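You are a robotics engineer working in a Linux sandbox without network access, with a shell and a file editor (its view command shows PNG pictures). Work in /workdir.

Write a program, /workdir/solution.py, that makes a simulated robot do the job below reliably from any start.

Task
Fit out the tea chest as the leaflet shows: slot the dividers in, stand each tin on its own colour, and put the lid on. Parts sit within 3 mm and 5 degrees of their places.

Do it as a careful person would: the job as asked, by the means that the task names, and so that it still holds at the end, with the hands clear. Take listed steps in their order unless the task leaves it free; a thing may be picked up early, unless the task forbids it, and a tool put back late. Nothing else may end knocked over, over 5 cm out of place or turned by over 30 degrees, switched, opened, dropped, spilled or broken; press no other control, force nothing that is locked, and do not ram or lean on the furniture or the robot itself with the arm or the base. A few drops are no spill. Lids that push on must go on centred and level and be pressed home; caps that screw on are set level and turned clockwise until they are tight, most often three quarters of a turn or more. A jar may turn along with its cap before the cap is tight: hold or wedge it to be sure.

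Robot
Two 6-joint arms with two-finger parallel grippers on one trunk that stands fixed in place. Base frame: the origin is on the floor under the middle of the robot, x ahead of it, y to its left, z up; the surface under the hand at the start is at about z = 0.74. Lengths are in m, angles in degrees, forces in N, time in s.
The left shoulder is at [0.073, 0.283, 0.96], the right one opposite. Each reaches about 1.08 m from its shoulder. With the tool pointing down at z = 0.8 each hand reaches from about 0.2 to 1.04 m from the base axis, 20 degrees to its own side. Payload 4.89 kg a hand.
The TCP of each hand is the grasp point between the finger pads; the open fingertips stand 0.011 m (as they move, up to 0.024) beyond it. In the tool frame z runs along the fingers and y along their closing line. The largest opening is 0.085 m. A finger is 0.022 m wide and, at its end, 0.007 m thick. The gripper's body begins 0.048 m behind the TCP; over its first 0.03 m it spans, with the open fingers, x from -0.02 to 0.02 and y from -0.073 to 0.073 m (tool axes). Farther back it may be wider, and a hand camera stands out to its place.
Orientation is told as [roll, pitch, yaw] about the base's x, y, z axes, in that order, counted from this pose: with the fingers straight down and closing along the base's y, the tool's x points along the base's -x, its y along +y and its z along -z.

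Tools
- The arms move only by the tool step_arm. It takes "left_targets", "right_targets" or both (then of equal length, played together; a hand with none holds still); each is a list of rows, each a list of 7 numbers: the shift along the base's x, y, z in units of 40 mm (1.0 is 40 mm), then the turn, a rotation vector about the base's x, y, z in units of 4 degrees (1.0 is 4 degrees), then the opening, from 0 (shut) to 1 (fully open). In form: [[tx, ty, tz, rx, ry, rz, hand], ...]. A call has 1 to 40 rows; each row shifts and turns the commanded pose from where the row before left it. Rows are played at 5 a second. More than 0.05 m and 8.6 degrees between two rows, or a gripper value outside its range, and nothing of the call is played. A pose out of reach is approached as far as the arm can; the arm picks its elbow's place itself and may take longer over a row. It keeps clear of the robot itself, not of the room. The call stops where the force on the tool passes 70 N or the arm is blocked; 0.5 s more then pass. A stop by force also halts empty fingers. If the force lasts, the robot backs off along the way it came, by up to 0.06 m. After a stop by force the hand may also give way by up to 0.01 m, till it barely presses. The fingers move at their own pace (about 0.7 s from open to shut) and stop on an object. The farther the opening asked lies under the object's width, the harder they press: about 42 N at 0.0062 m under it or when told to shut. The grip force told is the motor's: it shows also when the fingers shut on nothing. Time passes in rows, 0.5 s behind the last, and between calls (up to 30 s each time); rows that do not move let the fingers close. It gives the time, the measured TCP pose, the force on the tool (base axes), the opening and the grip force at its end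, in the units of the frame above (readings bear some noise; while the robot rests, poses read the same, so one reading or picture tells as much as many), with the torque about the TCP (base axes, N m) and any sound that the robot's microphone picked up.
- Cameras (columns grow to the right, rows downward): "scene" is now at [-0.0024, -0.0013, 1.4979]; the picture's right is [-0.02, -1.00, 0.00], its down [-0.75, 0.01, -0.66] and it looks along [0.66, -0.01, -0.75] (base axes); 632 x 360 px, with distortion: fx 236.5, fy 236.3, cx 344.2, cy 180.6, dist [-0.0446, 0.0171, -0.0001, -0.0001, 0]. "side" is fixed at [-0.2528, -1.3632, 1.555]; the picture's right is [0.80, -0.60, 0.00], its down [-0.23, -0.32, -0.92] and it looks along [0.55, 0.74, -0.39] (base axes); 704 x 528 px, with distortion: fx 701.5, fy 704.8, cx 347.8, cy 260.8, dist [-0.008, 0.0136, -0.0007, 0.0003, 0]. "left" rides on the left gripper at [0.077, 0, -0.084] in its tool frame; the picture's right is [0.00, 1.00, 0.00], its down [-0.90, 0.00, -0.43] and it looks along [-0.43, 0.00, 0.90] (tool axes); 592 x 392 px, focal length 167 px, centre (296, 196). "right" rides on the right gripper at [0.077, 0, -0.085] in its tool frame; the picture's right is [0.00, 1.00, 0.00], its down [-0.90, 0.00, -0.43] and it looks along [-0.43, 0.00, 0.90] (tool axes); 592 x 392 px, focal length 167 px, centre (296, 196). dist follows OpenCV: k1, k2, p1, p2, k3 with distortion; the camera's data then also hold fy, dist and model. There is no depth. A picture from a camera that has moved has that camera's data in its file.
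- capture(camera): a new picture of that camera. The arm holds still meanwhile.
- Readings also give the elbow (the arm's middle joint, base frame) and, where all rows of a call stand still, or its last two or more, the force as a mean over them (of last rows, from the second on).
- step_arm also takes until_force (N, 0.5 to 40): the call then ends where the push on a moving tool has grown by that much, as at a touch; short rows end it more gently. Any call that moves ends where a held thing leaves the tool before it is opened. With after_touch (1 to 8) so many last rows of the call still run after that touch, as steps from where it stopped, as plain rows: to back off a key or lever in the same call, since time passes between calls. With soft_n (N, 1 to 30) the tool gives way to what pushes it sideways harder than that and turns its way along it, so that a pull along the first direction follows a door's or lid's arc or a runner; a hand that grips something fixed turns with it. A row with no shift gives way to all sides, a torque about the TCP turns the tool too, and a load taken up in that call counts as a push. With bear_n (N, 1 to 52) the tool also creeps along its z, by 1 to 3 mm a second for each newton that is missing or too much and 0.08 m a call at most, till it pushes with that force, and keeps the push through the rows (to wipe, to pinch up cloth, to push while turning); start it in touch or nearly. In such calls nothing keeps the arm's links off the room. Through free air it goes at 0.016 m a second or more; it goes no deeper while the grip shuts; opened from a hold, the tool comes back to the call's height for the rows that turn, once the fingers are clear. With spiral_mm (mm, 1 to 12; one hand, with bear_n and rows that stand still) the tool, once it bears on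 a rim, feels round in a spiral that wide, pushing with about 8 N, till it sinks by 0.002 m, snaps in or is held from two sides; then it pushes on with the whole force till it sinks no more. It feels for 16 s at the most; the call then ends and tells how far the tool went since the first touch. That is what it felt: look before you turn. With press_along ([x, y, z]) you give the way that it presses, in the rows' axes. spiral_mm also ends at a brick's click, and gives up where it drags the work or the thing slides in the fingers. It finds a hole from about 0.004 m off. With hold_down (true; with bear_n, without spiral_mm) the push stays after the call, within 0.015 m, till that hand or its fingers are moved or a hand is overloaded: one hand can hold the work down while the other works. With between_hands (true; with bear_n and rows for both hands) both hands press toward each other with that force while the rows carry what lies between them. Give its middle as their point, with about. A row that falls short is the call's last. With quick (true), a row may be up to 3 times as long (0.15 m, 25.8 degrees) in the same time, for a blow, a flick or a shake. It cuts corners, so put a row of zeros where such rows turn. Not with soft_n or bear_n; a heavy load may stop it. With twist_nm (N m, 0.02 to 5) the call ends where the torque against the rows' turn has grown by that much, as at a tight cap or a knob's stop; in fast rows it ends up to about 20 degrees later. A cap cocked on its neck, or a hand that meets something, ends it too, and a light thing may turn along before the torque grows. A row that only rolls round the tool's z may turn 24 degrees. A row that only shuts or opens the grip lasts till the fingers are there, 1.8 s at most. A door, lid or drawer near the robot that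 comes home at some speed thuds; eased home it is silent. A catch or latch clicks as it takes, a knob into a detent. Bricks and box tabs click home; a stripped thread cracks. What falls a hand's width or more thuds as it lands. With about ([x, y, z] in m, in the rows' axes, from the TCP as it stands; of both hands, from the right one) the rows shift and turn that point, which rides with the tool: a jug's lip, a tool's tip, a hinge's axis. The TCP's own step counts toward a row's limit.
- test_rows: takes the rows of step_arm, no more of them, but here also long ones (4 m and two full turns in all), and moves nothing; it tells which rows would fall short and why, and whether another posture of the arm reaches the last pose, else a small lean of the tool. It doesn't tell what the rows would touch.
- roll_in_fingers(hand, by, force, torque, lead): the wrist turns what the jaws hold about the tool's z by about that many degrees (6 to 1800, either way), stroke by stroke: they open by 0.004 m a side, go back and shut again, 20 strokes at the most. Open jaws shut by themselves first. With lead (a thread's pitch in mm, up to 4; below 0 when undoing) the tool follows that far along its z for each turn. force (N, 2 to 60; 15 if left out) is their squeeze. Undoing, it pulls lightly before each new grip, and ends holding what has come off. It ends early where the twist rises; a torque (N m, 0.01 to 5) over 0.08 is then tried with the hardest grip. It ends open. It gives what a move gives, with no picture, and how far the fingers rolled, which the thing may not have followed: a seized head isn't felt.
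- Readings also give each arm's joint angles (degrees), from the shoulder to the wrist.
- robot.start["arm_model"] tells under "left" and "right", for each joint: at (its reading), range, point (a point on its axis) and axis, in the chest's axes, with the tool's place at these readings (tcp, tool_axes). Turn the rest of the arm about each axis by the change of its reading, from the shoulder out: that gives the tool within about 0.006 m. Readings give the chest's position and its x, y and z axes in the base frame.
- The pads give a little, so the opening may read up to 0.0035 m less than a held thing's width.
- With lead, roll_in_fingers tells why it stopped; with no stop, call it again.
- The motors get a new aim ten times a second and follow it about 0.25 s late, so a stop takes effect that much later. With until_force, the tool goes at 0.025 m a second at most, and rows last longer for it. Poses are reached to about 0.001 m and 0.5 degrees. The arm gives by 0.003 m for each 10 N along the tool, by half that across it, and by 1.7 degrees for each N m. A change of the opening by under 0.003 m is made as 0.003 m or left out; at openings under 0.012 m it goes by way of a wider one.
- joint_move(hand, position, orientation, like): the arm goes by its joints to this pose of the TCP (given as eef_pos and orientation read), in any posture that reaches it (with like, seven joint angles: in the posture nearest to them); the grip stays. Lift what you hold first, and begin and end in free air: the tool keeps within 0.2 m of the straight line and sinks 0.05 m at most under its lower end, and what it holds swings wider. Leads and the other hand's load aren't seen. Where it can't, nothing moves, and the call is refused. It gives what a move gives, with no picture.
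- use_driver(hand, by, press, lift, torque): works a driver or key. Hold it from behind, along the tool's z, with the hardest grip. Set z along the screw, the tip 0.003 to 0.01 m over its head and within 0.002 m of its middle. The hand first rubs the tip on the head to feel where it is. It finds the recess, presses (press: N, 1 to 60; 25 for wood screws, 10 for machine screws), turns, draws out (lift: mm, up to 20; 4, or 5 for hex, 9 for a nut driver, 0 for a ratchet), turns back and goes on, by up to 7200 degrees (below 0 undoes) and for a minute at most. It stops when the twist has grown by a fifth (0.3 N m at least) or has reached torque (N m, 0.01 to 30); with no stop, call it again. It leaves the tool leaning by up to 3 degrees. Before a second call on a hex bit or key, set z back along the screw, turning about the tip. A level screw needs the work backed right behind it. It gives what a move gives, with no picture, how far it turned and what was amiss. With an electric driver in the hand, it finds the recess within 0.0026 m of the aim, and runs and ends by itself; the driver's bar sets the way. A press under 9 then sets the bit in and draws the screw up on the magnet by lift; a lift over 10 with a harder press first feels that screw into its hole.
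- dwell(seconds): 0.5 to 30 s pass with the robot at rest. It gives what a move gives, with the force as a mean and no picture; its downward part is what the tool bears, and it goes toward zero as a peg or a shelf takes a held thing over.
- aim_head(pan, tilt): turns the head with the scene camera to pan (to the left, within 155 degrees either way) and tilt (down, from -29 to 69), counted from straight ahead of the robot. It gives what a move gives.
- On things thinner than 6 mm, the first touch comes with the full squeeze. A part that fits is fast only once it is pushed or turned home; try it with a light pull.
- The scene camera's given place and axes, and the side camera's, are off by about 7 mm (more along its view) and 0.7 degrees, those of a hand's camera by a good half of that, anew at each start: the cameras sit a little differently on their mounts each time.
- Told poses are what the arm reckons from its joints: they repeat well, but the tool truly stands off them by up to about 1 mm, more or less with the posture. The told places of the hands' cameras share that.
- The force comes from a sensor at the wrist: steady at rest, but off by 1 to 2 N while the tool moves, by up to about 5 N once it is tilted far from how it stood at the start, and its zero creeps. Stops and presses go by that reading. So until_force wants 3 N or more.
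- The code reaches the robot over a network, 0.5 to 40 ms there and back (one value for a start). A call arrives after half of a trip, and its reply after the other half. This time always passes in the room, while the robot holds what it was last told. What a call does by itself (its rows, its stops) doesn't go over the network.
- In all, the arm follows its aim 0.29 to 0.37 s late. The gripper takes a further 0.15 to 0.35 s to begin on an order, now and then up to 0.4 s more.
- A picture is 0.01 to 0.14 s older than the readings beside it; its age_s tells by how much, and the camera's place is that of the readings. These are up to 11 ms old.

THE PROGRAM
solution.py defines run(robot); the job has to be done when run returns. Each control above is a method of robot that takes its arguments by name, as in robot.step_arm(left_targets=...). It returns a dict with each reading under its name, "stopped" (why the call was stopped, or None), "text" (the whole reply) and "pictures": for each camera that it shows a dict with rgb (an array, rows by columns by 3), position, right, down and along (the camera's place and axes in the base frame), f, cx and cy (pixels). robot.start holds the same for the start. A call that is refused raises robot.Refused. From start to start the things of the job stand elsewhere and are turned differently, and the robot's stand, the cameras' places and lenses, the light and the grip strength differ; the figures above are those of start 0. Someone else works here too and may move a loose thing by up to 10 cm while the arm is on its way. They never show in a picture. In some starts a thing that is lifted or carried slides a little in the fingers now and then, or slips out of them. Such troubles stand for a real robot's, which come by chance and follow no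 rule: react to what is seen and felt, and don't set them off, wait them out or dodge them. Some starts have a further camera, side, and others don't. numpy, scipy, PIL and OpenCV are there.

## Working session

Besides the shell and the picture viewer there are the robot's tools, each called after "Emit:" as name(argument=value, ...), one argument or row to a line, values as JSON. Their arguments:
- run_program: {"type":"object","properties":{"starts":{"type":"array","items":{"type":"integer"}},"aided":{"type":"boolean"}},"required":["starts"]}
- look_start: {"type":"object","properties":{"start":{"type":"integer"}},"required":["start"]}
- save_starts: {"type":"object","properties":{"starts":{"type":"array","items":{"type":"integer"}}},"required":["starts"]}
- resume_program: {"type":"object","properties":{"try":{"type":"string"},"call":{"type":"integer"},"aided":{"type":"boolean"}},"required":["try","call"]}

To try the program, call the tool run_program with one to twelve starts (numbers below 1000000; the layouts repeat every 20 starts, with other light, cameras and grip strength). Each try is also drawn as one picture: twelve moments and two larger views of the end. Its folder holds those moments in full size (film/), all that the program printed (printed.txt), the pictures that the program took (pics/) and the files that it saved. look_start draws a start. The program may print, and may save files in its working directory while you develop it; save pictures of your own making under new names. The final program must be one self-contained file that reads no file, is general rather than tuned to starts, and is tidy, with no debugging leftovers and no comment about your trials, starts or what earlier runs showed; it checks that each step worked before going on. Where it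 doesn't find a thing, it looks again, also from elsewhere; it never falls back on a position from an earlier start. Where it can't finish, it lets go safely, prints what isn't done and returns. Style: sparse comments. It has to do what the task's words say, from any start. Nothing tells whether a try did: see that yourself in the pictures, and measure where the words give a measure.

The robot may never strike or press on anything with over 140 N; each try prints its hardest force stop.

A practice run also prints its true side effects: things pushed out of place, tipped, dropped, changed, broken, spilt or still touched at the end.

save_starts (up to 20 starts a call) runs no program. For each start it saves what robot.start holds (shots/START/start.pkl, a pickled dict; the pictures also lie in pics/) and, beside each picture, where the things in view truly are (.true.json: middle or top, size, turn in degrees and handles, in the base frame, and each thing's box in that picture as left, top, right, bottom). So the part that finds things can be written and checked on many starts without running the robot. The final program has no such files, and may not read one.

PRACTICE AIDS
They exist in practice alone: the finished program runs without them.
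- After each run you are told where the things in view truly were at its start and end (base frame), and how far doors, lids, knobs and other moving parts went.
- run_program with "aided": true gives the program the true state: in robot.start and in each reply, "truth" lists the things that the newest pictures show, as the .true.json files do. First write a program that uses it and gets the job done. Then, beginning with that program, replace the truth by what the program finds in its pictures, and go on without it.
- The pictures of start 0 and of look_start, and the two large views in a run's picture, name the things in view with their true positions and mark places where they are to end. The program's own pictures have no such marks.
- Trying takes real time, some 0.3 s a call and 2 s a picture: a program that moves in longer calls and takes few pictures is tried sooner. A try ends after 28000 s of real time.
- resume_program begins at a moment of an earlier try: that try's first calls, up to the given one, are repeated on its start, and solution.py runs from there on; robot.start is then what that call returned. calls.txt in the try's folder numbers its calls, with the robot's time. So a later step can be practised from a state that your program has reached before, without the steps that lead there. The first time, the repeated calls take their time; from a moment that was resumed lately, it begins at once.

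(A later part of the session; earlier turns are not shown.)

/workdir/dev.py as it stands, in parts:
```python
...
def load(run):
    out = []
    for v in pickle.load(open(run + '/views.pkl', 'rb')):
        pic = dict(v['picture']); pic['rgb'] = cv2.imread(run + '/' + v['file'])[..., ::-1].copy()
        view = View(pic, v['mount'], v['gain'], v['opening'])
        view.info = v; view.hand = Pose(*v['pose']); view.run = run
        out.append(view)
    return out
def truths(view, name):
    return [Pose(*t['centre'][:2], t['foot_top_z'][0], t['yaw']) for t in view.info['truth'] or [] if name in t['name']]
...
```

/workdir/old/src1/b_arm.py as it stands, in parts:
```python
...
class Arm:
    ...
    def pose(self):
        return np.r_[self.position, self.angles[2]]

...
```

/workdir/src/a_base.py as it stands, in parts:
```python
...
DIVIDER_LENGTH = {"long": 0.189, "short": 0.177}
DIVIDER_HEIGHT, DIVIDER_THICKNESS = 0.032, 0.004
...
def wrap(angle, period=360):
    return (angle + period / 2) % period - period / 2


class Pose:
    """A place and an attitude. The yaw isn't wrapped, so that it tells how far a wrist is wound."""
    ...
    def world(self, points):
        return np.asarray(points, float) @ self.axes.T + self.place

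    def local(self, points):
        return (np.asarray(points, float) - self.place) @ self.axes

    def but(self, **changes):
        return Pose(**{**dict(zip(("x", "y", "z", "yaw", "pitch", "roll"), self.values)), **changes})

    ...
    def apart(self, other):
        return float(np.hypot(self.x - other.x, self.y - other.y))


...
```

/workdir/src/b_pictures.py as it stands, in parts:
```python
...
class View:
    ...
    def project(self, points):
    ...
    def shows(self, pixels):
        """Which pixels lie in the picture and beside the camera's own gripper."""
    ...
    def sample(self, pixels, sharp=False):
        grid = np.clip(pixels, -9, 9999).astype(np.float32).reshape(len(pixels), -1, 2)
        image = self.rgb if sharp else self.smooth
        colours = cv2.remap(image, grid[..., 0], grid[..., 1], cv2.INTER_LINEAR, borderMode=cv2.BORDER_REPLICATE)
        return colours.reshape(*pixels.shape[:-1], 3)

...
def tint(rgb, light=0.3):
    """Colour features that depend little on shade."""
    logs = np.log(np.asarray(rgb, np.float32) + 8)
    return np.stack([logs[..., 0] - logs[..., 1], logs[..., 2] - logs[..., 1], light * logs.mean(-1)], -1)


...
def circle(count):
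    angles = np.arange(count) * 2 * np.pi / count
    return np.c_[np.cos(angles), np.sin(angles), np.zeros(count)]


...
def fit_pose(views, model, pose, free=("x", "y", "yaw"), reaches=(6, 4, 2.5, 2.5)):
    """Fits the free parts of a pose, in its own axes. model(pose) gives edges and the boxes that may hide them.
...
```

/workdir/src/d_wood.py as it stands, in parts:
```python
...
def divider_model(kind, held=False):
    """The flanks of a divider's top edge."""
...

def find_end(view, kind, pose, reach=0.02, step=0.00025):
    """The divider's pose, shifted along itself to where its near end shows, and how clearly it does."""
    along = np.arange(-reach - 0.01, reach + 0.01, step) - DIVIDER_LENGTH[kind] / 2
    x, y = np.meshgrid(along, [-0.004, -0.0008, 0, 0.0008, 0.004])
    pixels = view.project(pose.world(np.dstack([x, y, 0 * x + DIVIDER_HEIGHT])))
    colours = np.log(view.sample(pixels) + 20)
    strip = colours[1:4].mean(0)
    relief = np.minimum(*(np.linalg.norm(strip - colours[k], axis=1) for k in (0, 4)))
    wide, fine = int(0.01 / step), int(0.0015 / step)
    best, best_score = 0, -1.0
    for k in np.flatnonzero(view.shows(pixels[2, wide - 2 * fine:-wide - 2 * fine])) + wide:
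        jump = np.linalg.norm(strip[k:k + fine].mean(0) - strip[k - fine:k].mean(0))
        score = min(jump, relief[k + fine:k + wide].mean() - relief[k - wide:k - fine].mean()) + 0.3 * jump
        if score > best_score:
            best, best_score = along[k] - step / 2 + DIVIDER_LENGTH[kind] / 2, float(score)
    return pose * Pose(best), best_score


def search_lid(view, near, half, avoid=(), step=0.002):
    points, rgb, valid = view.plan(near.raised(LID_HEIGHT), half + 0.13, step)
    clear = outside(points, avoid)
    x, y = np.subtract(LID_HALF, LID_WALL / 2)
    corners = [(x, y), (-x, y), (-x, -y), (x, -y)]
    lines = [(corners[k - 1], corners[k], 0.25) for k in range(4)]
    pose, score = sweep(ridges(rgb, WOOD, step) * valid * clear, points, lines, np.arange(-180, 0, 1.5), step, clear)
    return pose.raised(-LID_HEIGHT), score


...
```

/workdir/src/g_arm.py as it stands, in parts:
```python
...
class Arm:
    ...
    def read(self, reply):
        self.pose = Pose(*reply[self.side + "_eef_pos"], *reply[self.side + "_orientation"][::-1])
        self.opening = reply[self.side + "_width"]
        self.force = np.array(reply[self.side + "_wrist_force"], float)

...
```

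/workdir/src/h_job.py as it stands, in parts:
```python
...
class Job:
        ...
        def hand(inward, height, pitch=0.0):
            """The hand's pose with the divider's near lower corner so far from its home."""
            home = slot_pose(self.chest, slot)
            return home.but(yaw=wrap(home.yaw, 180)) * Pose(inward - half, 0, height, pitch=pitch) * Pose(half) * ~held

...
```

```bash
cd /workdir && sed -n 145,265p runs/009_start5/log.txt | sed 's/[a-z]* joints allow a turn about the tool.s z of: \[[^]]*\]//' | cut -c1-200; ls runs/009_start5 | head -100
```

```text
[101 182s] short of home 0.0443
   102 r 3r [0.6285, -0.0038, 0.8286] [0.1, -3.0, 13.1] w 0.014 0.0 F [0.3, 0.1, 0.4] [-0.01, 0.05, 0.0] 
      TRUTH long divider ([0.601, 0.018, 0.78], -76.0, 33)
      TRUTH long divider ([0.663, 0.032, 0.768], -77.0, 90)
      TRUTH short divider ([0.636, -0.002, 0.799], 14.0, 12)
   103 r 3r [0.6286, -0.0037, 0.85] [0.1, -3.0, 13.1] w 0.014 0.1 F [0.2, 0.4, 0.0] [-0.05, 0.05, -0.01] 
   104 r 9r [0.6106, 0.0333, 0.8456] [0.1, -0.1, -31.6] w 0.014 0.1 F [0.4, -0.1, 0.1] [0.01, 0.06, 0.0] 
[105 188s] chest <621.6 27.8 740.0 | -76.7 0.0 0.0> 0.8661
[105 188s] check ('long', 0, 0.029, 0) <-0.0 -0.7 0.0 | -1.2 0.0 0.0> 0.2667
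[105 188s] check ('long', 0, -0.029, 0) <-0.0 -2.3 0.0 | -1.1 0.0 0.0> 0.2281
[105 188s] check ('short', 0.031, 0, 90) <0.0 -2.2 0.0 | 0.8 0.0 0.0> 0.5769
   106 r 12r [0.6068, -0.2229, 0.9355] [-0.1, 0.2, -0.2] w 0.0852 0.0 F [0.4, 0.5, 0.3] [-0.08, 0.05, -0.01] 
[107 191s] lid <669.5 -387.2 744.0 | -95.8 0.0 0.0> 0.6564 0.8656
[107 191s] search divider <683.5 -234.2 744.0 | -6.0 0.0 0.0> 0.8912
   108 r 8r [0.6837, -0.2349, 0.8185] [-0.2, -0.2, -5.8] w 0.0137 0.1 F [0.2, 0.3, 0.3] [-0.04, 0.03, 0.0] 
[109 196s] divider <684.9 -234.0 744.0 | -5.7 0.0 0.0> 1.0 1.4514
[109 196s] lid beside <669.4 -386.6 744.0 | -95.8 0.0 0.0> 0.9022
[109 196s] gap -0.0484
   110 r 3r [0.6849, -0.2349, 0.8133] [-0.2, -0.2, -5.8] w 0.0137 0.0 F [0.1, -0.1, 0.4] [0.01, 0.01, 0.0] 
   111 r 9r [0.6852, -0.2349, 0.7786] [-0.2, -0.1, -5.8] w 0.0137 0.0 F [0.4, 0.2, 0.4] [-0.04, 0.05, 0.02] 
   112 r 2r [0.6852, -0.2349, 0.7788] [-0.2, -0.2, -5.8] w 0.0137 0.1 F [0.3, 0.5, 0.8] [-0.07, 0.04, 0.01] 
   113 r 3r [0.6852, -0.2347, 0.7787] [-0.1, -0.2, -5.7] w 0.004 23.7 F [0.1, 0.8, 0.6] [0.03, 0.01, 0.04] 
      TRUTH short divider ([0.685, -0.235, 0.76], -6.0, 0)
   114 r 3r [0.685, -0.2349, 0.7989] [-0.2, -0.2, -5.8] w 0.004 23.1 F [0.8, 0.2, -0.3] [-0.04, 0.12, -0.01] 
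      TRUTH short divider ([0.685, -0.235, 0.781], -6.0, 0)
   115 r 15r [0.5998, 0.0533, 0.8517] [0.3, 0.0, 13.3] w 0.004 23.6 F [0.6, -0.3, 0.4] [0.04, 0.08, 0.0] 
      TRUTH short divider ([0.599, 0.053, 0.833], 13.0, 0)
[116 208s] chest <621.5 27.7 740.0 | -76.7 0.0 0.0> 0.716
[116 208s] in hand <-0.1 0.0 -34.7 | 0.0 0.0 0.0> <-0.5 0.0 -34.7 | 0.0 0.0 0.0> 0.2804 [ 0.     -0.0006  0.0087 -0.4538 -6.656   0.0092]
   117 r 5r [0.6136, 0.0569, 0.8261] [0.0, -3.0, 13.3] w 0.004 23.6 F [0.0, 0.6, 0.4] [-0.1, 0.0, -0.01] 
      TRUTH short divider ([0.614, 0.057, 0.808], 13.0, 3)
   118 r 29r [0.6139, 0.0573, 0.798] [0.0, -0.1, 13.4] w 0.004 23.4 F [0.2, 1.0, 2.4] [-0.03, 0.01, 0.01]  stopped in row 22 (right hand): TOUCH
      TRUTH long divider ([0.606, 0.019, 0.768], -75.0, 90)
      TRUTH short divider ([0.614, 0.057, 0.78], 13.0, 0)
      TRUTH short divider ([0.627, 0.024, 0.776], 3.0, 99)
[118 214s] short of home 0.0153
   119 r 3r [0.6139, 0.0566, 0.798] [0.0, -0.1, 13.4] w 0.014 0.0 F [0.8, 0.8, 0.6] [-0.13, 0.11, 0.0] 
   120 r 4r [0.6139, 0.0564, 0.8494] [0.0, -0.1, 13.4] w 0.014 0.1 F [0.2, 0.6, 0.1] [-0.09, 0.03, -0.01] 
   121 r 8r [0.6103, 0.0332, 0.8458] [0.0, -0.1, -31.9] w 0.014 0.1 F [0.5, 0.6, 0.2] [-0.08, 0.07, 0.0] 
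[122 220s] chest <621.4 27.2 740.0 | -76.7 0.0 0.0> 0.8599
[122 220s] check ('long', 0, 0.029, 0) <-0.0 -5.4 0.0 | -4.3 0.0 0.0> 0.2667
[122 220s] check ('long', 0, -0.029, 0) <-0.0 -1.5 0.0 | -1.5 0.0 0.0> 0.2679
[122 220s] check ('short', 0.031, 0, 90) <-0.0 3.0 0.0 | 2.5 0.0 0.0> 0.2581
[122 220s] check ('short', -0.031, 0, 90) <0.0 -2.0 0.0 | -0.1 0.0 0.0> 1.0
   123 r 18r [0.4703, -0.3306, 1.0102] [-0.2, -0.2, -0.4] w 0.0852 0.1 F [0.6, 0.6, 0.2] [-0.09, 0.09, -0.01] 
   124 l 9r [0.6564, 0.2874, 1.0158] [-0.2, -0.1, -0.2] w 0.0852 0.2 F [-0.1, -0.1, 0.7] [0.05, -0.02, -0.02] 
   126 l 9r [0.771, 0.3076, 0.8636] [-0.2, -0.1, -0.3] w 0.0584 0.0 F [0.3, -0.1, 0.1] [0.02, 0.04, -0.02] 
[127 229s] tin camomile <736.1 307.3 743.0 | -64.0 0.0 0.0> 0.8611 0.9167
[127 229s] grip <736.1 307.3 804.0 | 0.0 0.0 0.0> -12.694 3.1735
   128 l 5r [0.7351, 0.3078, 0.8358] [-0.2, -0.1, -0.2] w 0.0584 0.0 F [0.4, -0.4, 0.5] [0.09, 0.06, 0.0] 
[129 231s] tin camomile <736.3 307.3 743.0 | -65.0 0.0 0.0> 0.7778 0.8838
[129 231s] tin joint <735.5 307.2 744.2 | -64.0 0.0 0.0> 0.9306
   130 l 2r [0.735, 0.3079, 0.8307] [-0.2, -0.1, -0.3] w 0.0584 0.1 F [0.3, -0.4, 0.8] [0.06, 0.04, 0.01] 
   131 l 7r [0.7348, 0.3078, 0.8051] [-0.2, -0.1, -0.2] w 0.0584 0.0 F [0.1, -0.1, 1.1] [0.04, 0.02, 0.0] 
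   132 l 3r [0.7348, 0.3079, 0.8054] [-0.2, -0.2, -0.3] w 0.0436 26.7 F [0.0, -0.1, 1.3] [0.04, 0.01, 0.0] 
   133 l 19r [0.6911, -0.0187, 0.8791] [-0.8, -0.2, -13.0] w 0.0436 26.6 F [-0.3, 0.0, -0.2] [0.01, -0.01, -0.01] 
      TRUTH camomile tin ([0.691, -0.019, 0.846], -77.0, 0)
[134 241s] chest <622.8 25.7 740.0 | -76.5 0.0 0.0> 0.6712
[134 241s] in hand <0.8 -0.5 0.0 | 0.0 0.0 0.0>
   135 l 2r [0.6924, -0.0199, 0.8711] [-0.7, -0.2, -13.0] w 0.0436 27.5 F [-0.4, 0.0, 0.3] [0.02, -0.05, 0.01] 
      TRUTH camomile tin ([0.692, -0.02, 0.837], -77.0, 0)
   136 l 14r [0.6927, -0.0197, 0.8468] [-0.7, -0.3, -13.0] w 0.0436 26.7 F [-0.1, 0.1, 1.7] [0.02, -0.04, 0.0]  stopped in row 8 (left hand): TOUCH
      TRUTH camomile tin ([0.693, -0.02, 0.813], -77.0, 1)
[136 244s] short of home 0.0375
   137 l 3r [0.6927, -0.0196, 0.8467] [-0.7, -0.2, -13.0] w 0.0524 0.3 F [-0.2, -0.3, 0.5] [0.07, -0.02, -0.01] 
      TRUTH camomile tin ([0.692, -0.017, 0.811], -82.0, 8)
   138 l 3r [0.6928, -0.0196, 0.8765] [-0.8, -0.3, -13.0] w 0.0524 0.1 F [0.1, -0.3, 0.2] [0.06, 0.03, -0.03] 
      TRUTH long divider ([0.604, 0.019, 0.768], -76.0, 90)
      TRUTH long divider ([0.649, 0.029, 0.768], -84.0, 90)
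      TRUTH camomile tin ([0.694, -0.009, 0.792], -83.0, 49)
   139 l 4r [0.7292, -0.0282, 0.8692] [-0.3, -0.2, -13.5] w 0.0524 0.0 F [0.1, -0.2, 0.4] [0.06, 0.02, 0.01] 
[140 249s] chest <622.7 25.6 740.0 | -76.4 0.0 0.0> 0.5741
[140 249s] tin camomile <708.6 -6.7 748.0 | -65.0 0.0 0.0> 0.3056 0.1948
[140 249s] tin camomile <682.3 -13.1 748.0 | 100.0 0.0 0.0> 0.4722 0.4012
[140 249s] check camomile None
   141 l 15r [0.617, 0.3434, 0.8635] [-0.3, -0.3, -0.3] w 0.0584 0.1 F [-0.1, -0.5, 0.6] [0.1, 0.0, 0.0] 
[142 253s] tin ginger <580.1 385.7 743.0 | -115.0 0.0 0.0> 0.7639 0.9313
[142 253s] grip <580.1 385.7 805.8 | -65.0 12.0 0.0> 38.5353 58.8662
   143 l 12r [0.5797, 0.3854, 0.8375] [-0.4, 12.0, -65.2] w 0.0584 0.1 F [-0.1, 0.0, 0.3] [0.0, 0.0, 0.01] 
[144 256s] tin ginger <579.8 385.2 743.0 | -115.0 0.0 0.0> 0.7917 0.87
[144 256s] tin joint <579.8 385.5 743.6 | -115.0 0.0 0.0> 0.8056
   145 l 2r [0.5798, 0.3854, 0.8326] [-0.4, 12.0, -65.2] w 0.0584 0.1 F [-0.1, -0.2, 0.3] [0.04, -0.01, 0.0] 
   146 l 7r [0.5794, 0.3855, 0.8062] [-0.4, 12.0, -65.2] w 0.0584 0.1 F [0.1, 0.0, 0.5] [-0.01, 0.04, 0.04] 
   147 l 3r [0.5795, 0.3855, 0.8064] [-0.4, 12.0, -65.2] w 0.0436 26.9 F [-0.1, 0.0, 0.4] [-0.02, 0.0, 0.03] 
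   148 l 20r [0.6785, 0.0389, 0.8807] [-0.8, 12.1, -26.9] w 0.0436 26.5 F [-0.1, -0.3, -0.7] [0.05, -0.01, -0.01] 
      TRUTH ginger tin ([0.676, 0.04, 0.846], -77.0, 0)
[149 266s] chest <623.3 25.6 740.0 | -76.4 0.0 0.0> 0.6723
[149 266s] in hand <-0.1 -1.2 -0.0 | -0.0 0.0 -0.0>
   150 l 2r [0.6793, 0.039, 0.8721] [-0.8, 12.1, -26.9] w 0.0436 27.1 F [0.2, -0.7, -0.5] [0.09, 0.08, 0.0] 
      TRUTH ginger tin ([0.677, 0.04, 0.838], -77.0, 0)
   151 l 14r [0.6791, 0.0389, 0.8488] [-0.8, 12.0, -26.9] w 0.0436 27.1 F [-0.1, -0.7, 1.9] [0.07, -0.04, -0.01]  stopped in row 7 (left hand): TOUCH
      TRUTH ginger tin ([0.677, 0.04, 0.814], -77.0, 0)
[151 270s] short of home 0.038
   152 l 3r [0.6791, 0.0389, 0.8489] [-0.8, 12.0, -26.9] w 0.0524 0.0 F [-0.3, -0.6, 0.1] [0.07, -0.04, -0.02] 
      TRUTH ginger tin ([0.667, 0.048, 0.81], -85.0, 13)
   153 l 3r [0.6792, 0.039, 0.8788] [-0.8, 12.0, -26.9] w 0.0524 0.0 F [-0.1, -0.6, -0.5] [0.09, 0.0, -0.03] 
      TRUTH ginger tin ([0.667, 0.05, 0.809], -86.0, 19)
   154 l 4r [0.7118, 0.0217, 0.8694] [-0.1, 0.1, -26.9] w 0.0524 0.1 F [-0.3, 0.2, 0.2] [0.0, -0.03, -0.02] 
[155 274s] chest <622.8 25.7 740.0 | -76.4 0.0 0.0> 0.5209
[155 274s] check ginger None
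   156 l 12r [0.5486, 0.243, 0.864] [-0.3, 0.1, -0.2] w 0.0584 0.1 F [0.3, -0.4, 0.5] [0.07, 0.04, 0.0] 
[157 277s] tin rooibos <508.6 236.4 743.0 | -103.0 0.0 0.0> 0.875 0.9074
[157 277s] grip <508.6 236.4 804.0 | -45.0 0.0 0.0> 26.5566 15.8608
   158 l 9r [0.508, 0.2356, 0.8359] [-0.1, 0.0, -45.4] w 0.0584 0.2 F [-0.2, 0.0, 0.9] [0.01, 0.0, 0.01] 
[159 280s] tin rooibos <507.2 238.2 743.0 | -103.0 0.0 0.0> 0.7222 0.9268
[159 280s] tin joint <509.6 235.9 739.7 | -103.0 0.0 0.0> 0.8056
   160 l 2r [0.5092, 0.2357, 0.8265] [-0.1, -0.1, -45.4] w 0.0584 0.1 F [-0.2, -0.2, 0.5] [0.03, 0.0, 0.0] 
   161 l 7r [0.5094, 0.2355, 0.8008] [-0.1, 0.0, -45.4] w 0.0584 0.1 F [0.0, -0.1, 0.5] [0.01, 0.01, 0.01] 
   162 l 3r [0.5094, 0.2355, 0.8009] [-0.1, 0.0, -45.4] w 0.0432 26.9 F [0.2, 0.0, 0.8] [0.01, 0.03, 0.0] 
   163 l 15r [0.6652, 0.0985, 0.8794] [-0.7, -0.1, -19.2] w 0.0432 26.9 F [-0.1, 0.2, 0.1] [-0.01, -0.01, -0.02] 
      TRUTH rooibos tin ([0.663, 0.099, 0.846], -76.0, 0)
[164 288s] chest <623.2 25.7 740.0 | -76.5 0.0 0.0> 0.6398
[164 288s] in hand <0.5 -1.5 0.0 | 0.0 0.0 -0.0>
   165 l 2r [0.665, 0.0986, 0.8709] [-0.7, -0.1, -19.2] w 0.0432 26.7 F [0.2, -0.2, 0.2] [0.05, 0.06, 0.0] 
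      TRUTH rooibos tin ([0.663, 0.099, 0.838], -76.0, 0)
   166 l 14r [0.6651, 0.099, 0.855] [-0.6, -0.1, -19.2] w 0.0432 27.1 F [-0.2, 0.1, -0.4] [-0.01, -0.03, 0.0]  stopped in row 6 (left hand): TOUCH
      TRUTH short divider ([0.627, 0.019, 0.776], -1.0, 99)
      TRUTH rooibos tin ([0.663, 0.1, 0.822], -76.0, 0)
      TRUTH ginger tin ([0.664, 0.047, 0.806], -82.0, 24)
      TRUTH camomile tin ([0.697, -0.021, 0.792], -83.0, 49)
[166 291s] short of home 0.0457
calls.txt
film
film.png
log.txt
pics
printed.txt
solution.py
views.pkl
w004_l.png
w006_l.png
w008_l.png
w010_l.png
w012_l.png
w014_l.png
w017_r.png
w019_r.png
w021_r.png
w023_r.png
w025_r.png
w027_r.png
w029_r.png
w031_r.png
w038_r.png
w044_r.png
w046_r.png
w048_r.png
w055_r.png
w061_r.png
w063_r.png
w065_r.png
w071_r.png
w076_r.png
w078_r.png
w083_r.png
w085_r.png
w090_r.png
w092_r.png
w099_r.png
w105_r.png
w107_r.png
w109_r.png
w116_r.png
w122_r.png
w125_l.png
w127_l.png
w129_l.png
w134_l.png
w140_l.png
w142_l.png
w144_l.png
w149_l.png
w155_l.png
w157_l.png
w159_l.png
w164_l.png
w170_l.png
w172_l.png
w174_l.png
w179_l.png
w185_l.png
w187_l.png
w189_l.png
w194_l.png
w200_l.png
w202_l.png
w204_l.png
w209_l.png
w215_l.png
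w217_l.png
w219_l.png
w224_l.png
w230_l.png
w232_l.png
w234_l.png
w239_l.png
w245_l.png
w247_l.png
w249_l.png
w254_l.png
w260_l.png
w263_r.png
w265_r.png
w271_r.png
w273_r.png
```

```bash
cd /workdir && cat mont.py; python3 mont.py v/a.png 2 1.6 1 runs/009_start5/w029_r.png runs/009_start5/w031_r.png runs/009_start5/w038_r.png runs/009_start5/w065_r.png
```

```text
import sys,cv2,numpy as np
# mont.py out cols scale rot files...
out,cols,sc,rot=sys.argv[1],int(sys.argv[2]),float(sys.argv[3]),int(sys.argv[4])
ims=[]
for f in sys.argv[5:]:
    im=cv2.imread(f)
    if rot: im=im[::-1,::-1].copy()
    im=cv2.resize(im,None,fx=sc,fy=sc,interpolation=cv2.INTER_CUBIC if sc>1 else cv2.INTER_AREA)
    cv2.putText(im,f.split('/')[-1][:-4],(5,20),0,.6,(0,255,255),1)
    ims.append(im)
H=max(i.shape[0] for i in ims);W=max(i.shape[1] for i in ims)
ims=[cv2.copyMakeBorder(i,0,H-i.shape[0],0,W-i.shape[1],0) for i in ims]
while len(ims)%cols: ims.append(np.zeros_like(ims[0]))
cv2.imwrite(out,np.vstack([np.hstack(ims[i:i+cols]) for i in range(0,len(ims),cols)]))
```

View /workdir/v/a.png

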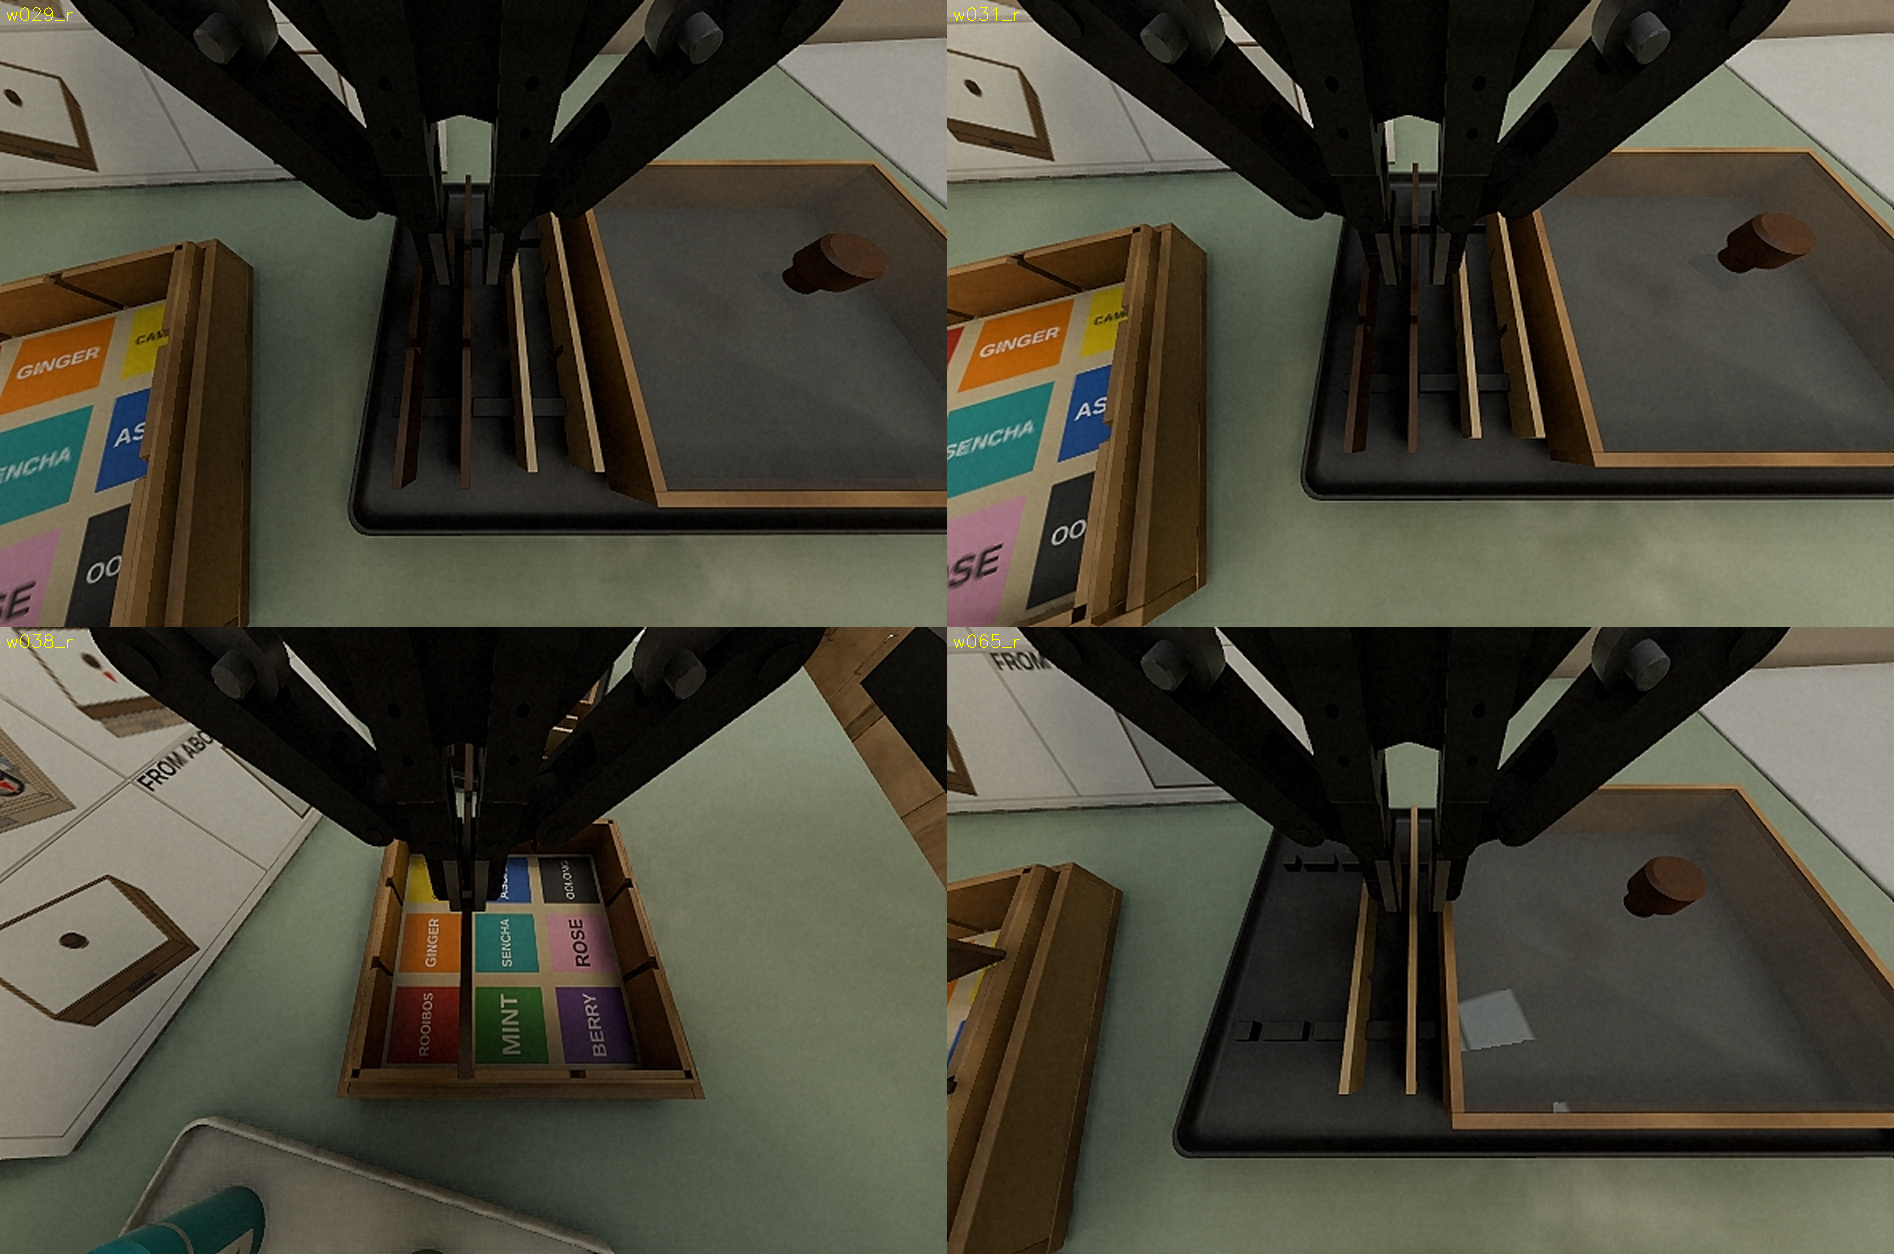

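```bash
cd /workdir && cat > t1.py <<'E'
from dev import *
vs={v.info['n']:v for v in load('runs/009_start5')}
v=vs[31]
for t in v.info['truth']:
    if 'divider' in t['name']: print(t)
ims=[]
for n,kind in ((31,'long'),(38,'long'),(48,'long'),(55,'long')):
    v=vs[n]
    im=np.clip(v.picture['rgb'][...,::-1].astype(float)*2.2,0,255).astype(np.uint8)
    S=5
    im=cv2.resize(im,None,fx=S,fy=S,interpolation=cv2.INTER_CUBIC)
    for d in truths(v,kind+' div'):
        L=DIVIDER_LENGTH[kind]/2
        for x in (-L,-0.031,0.031,L):
            for y in (-.002,.002):
                p=(v.project(d.world([x,y,.032]))+.5)*S
                cv2.circle(im,tuple(int(a) for a in p),2,(0,255,255),-1)
    ims.append(im[::-1,::-1][130*S:330*S,250*S:340*S])
cv2.imwrite('v/a.png',np.hstack(ims))
E
python3 t1.py
```

```text
{'name': 'long divider', 'centre': [0.69, -0.177, 0.76], 'size': [0.189, 0.004, 0.032], 'yaw': -6.0, 'tilt': 0, 'foot_top_z': [0.744, 0.776]}
{'name': 'short divider', 'centre': [0.685, -0.233, 0.76], 'size': [0.177, 0.004, 0.032], 'yaw': -6.0, 'tilt': 0, 'foot_top_z': [0.744, 0.776]}
{'name': 'long divider', 'centre': [0.688, -0.205, 0.76], 'size': [0.189, 0.004, 0.032], 'yaw': -6.0, 'tilt': 0, 'foot_top_z': [0.744, 0.776]}
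{'name': 'short divider', 'centre': [0.682, -0.261, 0.76], 'size': [0.177, 0.004, 0.032], 'yaw': -6.0, 'tilt': 0, 'foot_top_z': [0.744, 0.776]}
```

View /workdir/v/a.png

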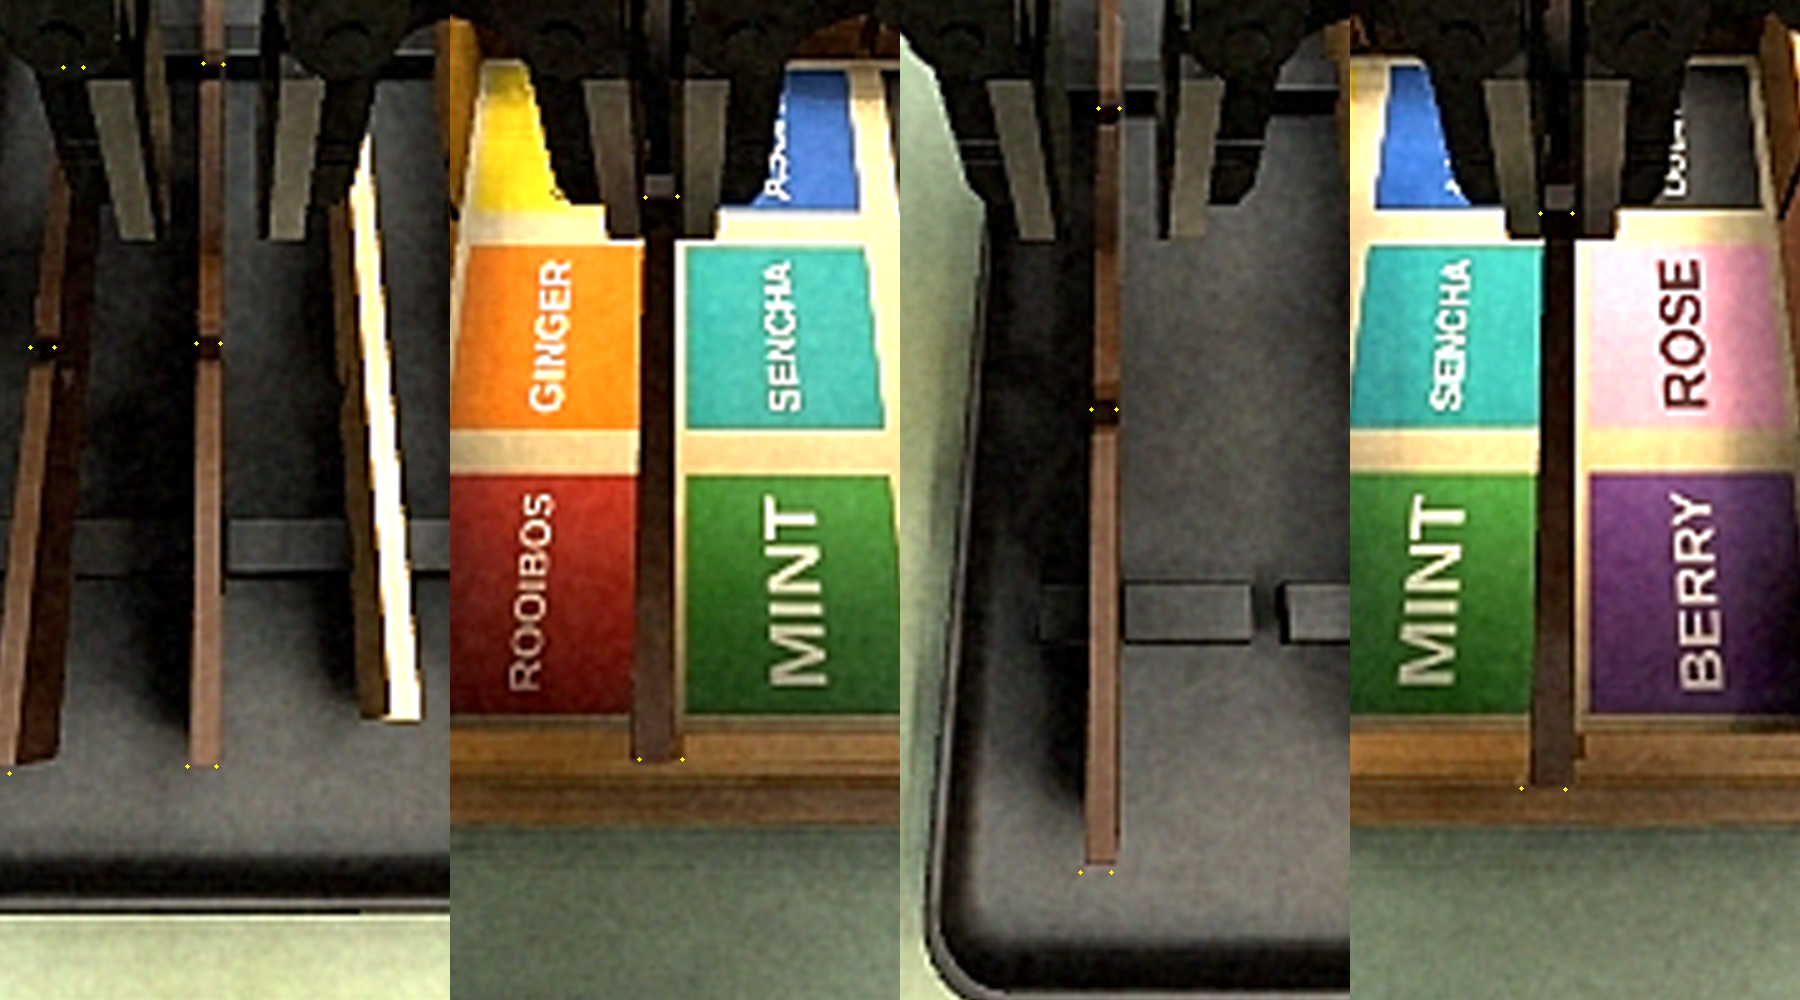

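```bash
cd /workdir && sed -n 136,146p runs/009_start5/log.txt | sed 's/[a-z]* joints allow a turn about the tool.s z of: \[[^]]*\]//' | cut -c1-200; cat > t2.py <<'E'
from dev import *
import glob
for s in range(20):
    T={}
    for f in glob.glob(f'shots/{s}/pics/*.true.json'):
        d=json.load(open(f)); d=d if isinstance(d,list) else d.get('things',d)
        for t in d: T.setdefault(t['name'],[]).append(t)
    if s==0: print(list(T))
    tr=[v[0] for k,v in T.items() if 'black' in k]
    if not tr: continue
    tr=tr[0]; P=Pose(*tr['centre'][:2],0.744,tr['yaw'])
    lid=T['glazed lid'][0]
    print(s,tr['size'],tr['yaw'],'lid',(P.local(lid['centre'])*1000).round(),lid['size'],lid['yaw'],sorted({tuple((P.local(t['centre'])[:2]*1000).round()) for k in ('long divider','short divider') for t in T.get(k,[])}))
E
python3 t2.py | sed 's/np.float64//g'
```

```text
      TRUTH short divider ([0.614, -0.007, 0.834], 13.0, 0)
[99 179s] chest <621.5 27.8 740.0 | -76.6 0.0 0.0> 0.8324
[99 179s] in hand <-0.3 0.0 -36.1 | 0.0 0.0 0.0> <-0.4 0.0 -36.1 | 0.0 0.0 0.0> 0.3231 [ 0.0029 -0.0006  0.0113  0.2582 11.0987 -0.2954]
   100 r 5r [0.6292, -0.0039, 0.83] [0.1, -3.5, 13.2] w 0.004 23.7 F [0.5, -0.8, 3.8] [-0.04, -0.11, -0.05] 
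      TRUTH long divider ([0.654, 0.031, 0.782], -76.0, 15)
      TRUTH short divider ([0.63, -0.004, 0.81], 13.0, 4)
   101 r 29r [0.6295, -0.0038, 0.8283] [-0.1, -3.7, 13.2] w 0.004 22.9 F [0.4, -0.5, 1.5] [-0.08, -0.15, -0.05]  stopped in row 6 (right hand): TOUCH
      TRUTH long divider ([0.595, 0.017, 0.782], -75.0, 13)
      TRUTH short divider ([0.63, -0.004, 0.808], 13.0, 5)
[101 182s] short of home 0.0443
   102 r 3r [0.6285, -0.0038, 0.8286] [0.1, -3.0, 13.1] w 0.014 0.0 F [0.3, 0.1, 0.4] [-0.01, 0.05, 0.0] 
['tea chest', 'long divider', 'short divider', 'rooibos tin', 'ginger tin', 'camomile tin', 'mint tin', 'sencha tin', 'assam tin', 'berry tin', 'rose tin', 'oolong tin', 'glazed lid', 'cream tray']
2 [0.345, 0.23, 0.014] -94.0 lid [60.  0. 32.] [0.21, 0.198, 0.064] -94.0 [((-145.0), (-0.0)), ((-117.0), (-0.0)), ((-89.0), (-0.0)), ((-61.0), (-0.0))]
3 [0.345, 0.23, 0.014] -95.0 lid [59.  0. 32.] [0.21, 0.198, 0.064] -95.0 [((-146.0), (0.0)), ((-117.0), (-0.0)), ((-89.0), (0.0)), ((-61.0), (-0.0))]
5 [0.345, 0.23, 0.014] -96.0 lid [60.  0. 32.] [0.21, 0.198, 0.064] -96.0 [((-145.0), (-1.0)), ((-117.0), (-0.0)), ((-88.0), (-0.0)), ((-60.0), (-0.0))]
8 [0.345, 0.23, 0.014] -90.0 lid [60. -0. 32.] [0.21, 0.198, 0.064] -90.0 [((-145.0), (-1.0)), ((-117.0), (-1.0)), ((-89.0), (-1.0)), ((-61.0), (-1.0))]
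13 [0.345, 0.23, 0.014] -102.0 lid [60. -0. 32.] [0.21, 0.198, 0.064] -102.0 [((-145.0), (-1.0)), ((-116.0), (-0.0)), ((-89.0), (-0.0)), ((-60.0), (-1.0))]
14 [0.345, 0.23, 0.014] -93.0 lid [60.  0. 32.] [0.21, 0.198, 0.064] -93.0 [((-144.0), (1.0)), ((-116.0), (1.0)), ((-88.0), (0.0)), ((-60.0), (1.0))]
17 [0.345, 0.23, 0.014] -94.0 lid [60.  0. 32.] [0.21, 0.198, 0.064] -94.0 [((-144.0), (-0.0)), ((-116.0), (-0.0)), ((-88.0), (1.0)), ((-60.0), (1.0))]
```

```bash
cd /workdir && python3 - <<'E'
import re
p='src/d_wood.py'; s=open(p).read()
old=s[s.index("def find_end"):s.index("def search_lid")]
new='''def find_end(view, kind, pose, reach=0.02, step=0.00025):
    """The divider's pose, shifted along itself to where its near end shows, and how clearly it does."""
    along = np.arange(-reach - 0.01, reach + 0.01, step) - DIVIDER_LENGTH[kind] / 2
    x, y = np.meshgrid(along, [-0.004, -0.0008, 0, 0.0008, 0.004])
    pixels = view.project(pose.world(np.dstack([x, y, 0 * x + DIVIDER_HEIGHT])))
    colours = tint(view.sample(pixels) + 6, 0.5)
    strip = colours[1:4].mean(0)
    relief = np.minimum(*(np.linalg.norm(strip - colours[k], axis=1) for k in (0, 4)))
    wide, fine = int(0.01 / step), int(0.0015 / step)
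    best, best_score = 0, -1.0
    for k in np.flatnonzero(view.shows(pixels[2, wide - 2 * fine:-wide - 2 * fine])) + wide:
        jump = np.linalg.norm(strip[k:k + fine].mean(0) - strip[k - fine:k].mean(0))
        rise = np.median(relief[k + fine:k + wide]) - np.median(relief[k - wide:k - fine])
        score = 0.5 * (min(jump, rise) + min(jump, 3 * rise))
        if score > best_score:
            best, best_score = along[k] - step / 2 + DIVIDER_LENGTH[kind] / 2, float(score)
    return pose * Pose(best), best_score


'''
open(p,'w').write(s.replace(old,new))
E
cat > t3.py <<'E'
from dev import *
for run in sys.argv[1:]:
  for v in load(run):
    tg=v.info['tag']
    if tg[0] not in('divider pre','divider hover'): continue
    kind=tg[1]
    ds=truths(v,kind+' div')
    if not ds: print('none'); continue
    d=min(ds,key=lambda d:d.apart(v.hand)+abs(d.z-v.hand.z)); d=d.but(yaw=v.hand.yaw+wrap(d.yaw-v.hand.yaw,180))
    d2,sup=fit_pose([v],divider_model(kind,tg[0]=='divider hover'),d,('y','yaw'))
    out=[]
    for off in (-.012,0,.012):
        e,c=find_end(v,kind,d2*Pose(off)); out.append('%.1f/%.2f'%((~d*e).x*1000,c))
    print(run[-10:],v.info['n'],tg,~d*d2,round(sup,2),out)
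E
python3 t3.py runs/009_start5
```

```text
009_start5 29 ('divider pre', 'long') <0.0 -0.1 0.0 | 0.4 0.0 0.0> 0.84 ['-0.1/0.21', '-0.1/0.21', '-0.1/0.21']
009_start5 31 ('divider pre', 'long') <0.0 0.3 0.0 | 0.5 0.0 0.0> 0.88 ['-0.1/0.16', '-0.1/0.16', '-0.1/0.16']
009_start5 38 ('divider hover', 'long') <-0.0 -0.0 0.0 | -0.5 0.0 0.0> 1.0 ['-5.1/0.22', '-5.1/0.22', '-5.1/0.22']
009_start5 48 ('divider pre', 'long') <0.0 -0.4 0.0 | -0.1 0.0 0.0> 0.81 ['0.9/0.18', '0.9/0.18', '0.9/0.18']
009_start5 55 ('divider hover', 'long') <-0.0 -0.2 0.0 | 0.4 0.0 0.0> 1.0 ['-2.9/0.26', '-2.9/0.26', '-2.9/0.26']
009_start5 65 ('divider pre', 'short') <0.0 -0.3 0.0 | 0.2 0.0 0.0> 1.0 ['0.4/0.39', '0.4/0.39', '0.4/0.39']
009_start5 71 ('divider pre', 'short') <-0.0 0.1 0.0 | 0.3 0.0 0.0> 0.98 ['0.4/0.39', '0.4/0.39', '0.4/0.39']
009_start5 78 ('divider pre', 'short') <-0.0 -0.3 0.0 | 0.2 0.0 0.0> 1.0 ['0.1/0.36', '0.1/0.36', '0.1/0.36']
009_start5 85 ('divider pre', 'short') <-0.0 -0.2 0.0 | 0.2 0.0 0.0> 1.0 ['0.1/0.36', '0.1/0.36', '0.1/0.36']
009_start5 92 ('divider pre', 'short') <0.0 -0.3 0.0 | 0.2 0.0 0.0> 1.0 ['0.4/0.36', '0.4/0.36', '0.4/0.36']
009_start5 99 ('divider hover', 'short') <0.0 -0.4 0.0 | 0.2 0.0 0.0> 0.86 ['0.1/0.25', '0.1/0.25', '0.1/0.25']
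009_start5 109 ('divider pre', 'short') <0.0 -0.0 0.0 | 0.3 0.0 0.0> 1.0 ['-0.1/0.36', '-0.1/0.36', '-0.1/0.36']
009_start5 116 ('divider hover', 'short') <0.0 -0.1 0.0 | 0.2 0.0 0.0> 0.96 ['0.9/0.21', '0.9/0.21', '0.9/0.21']
```

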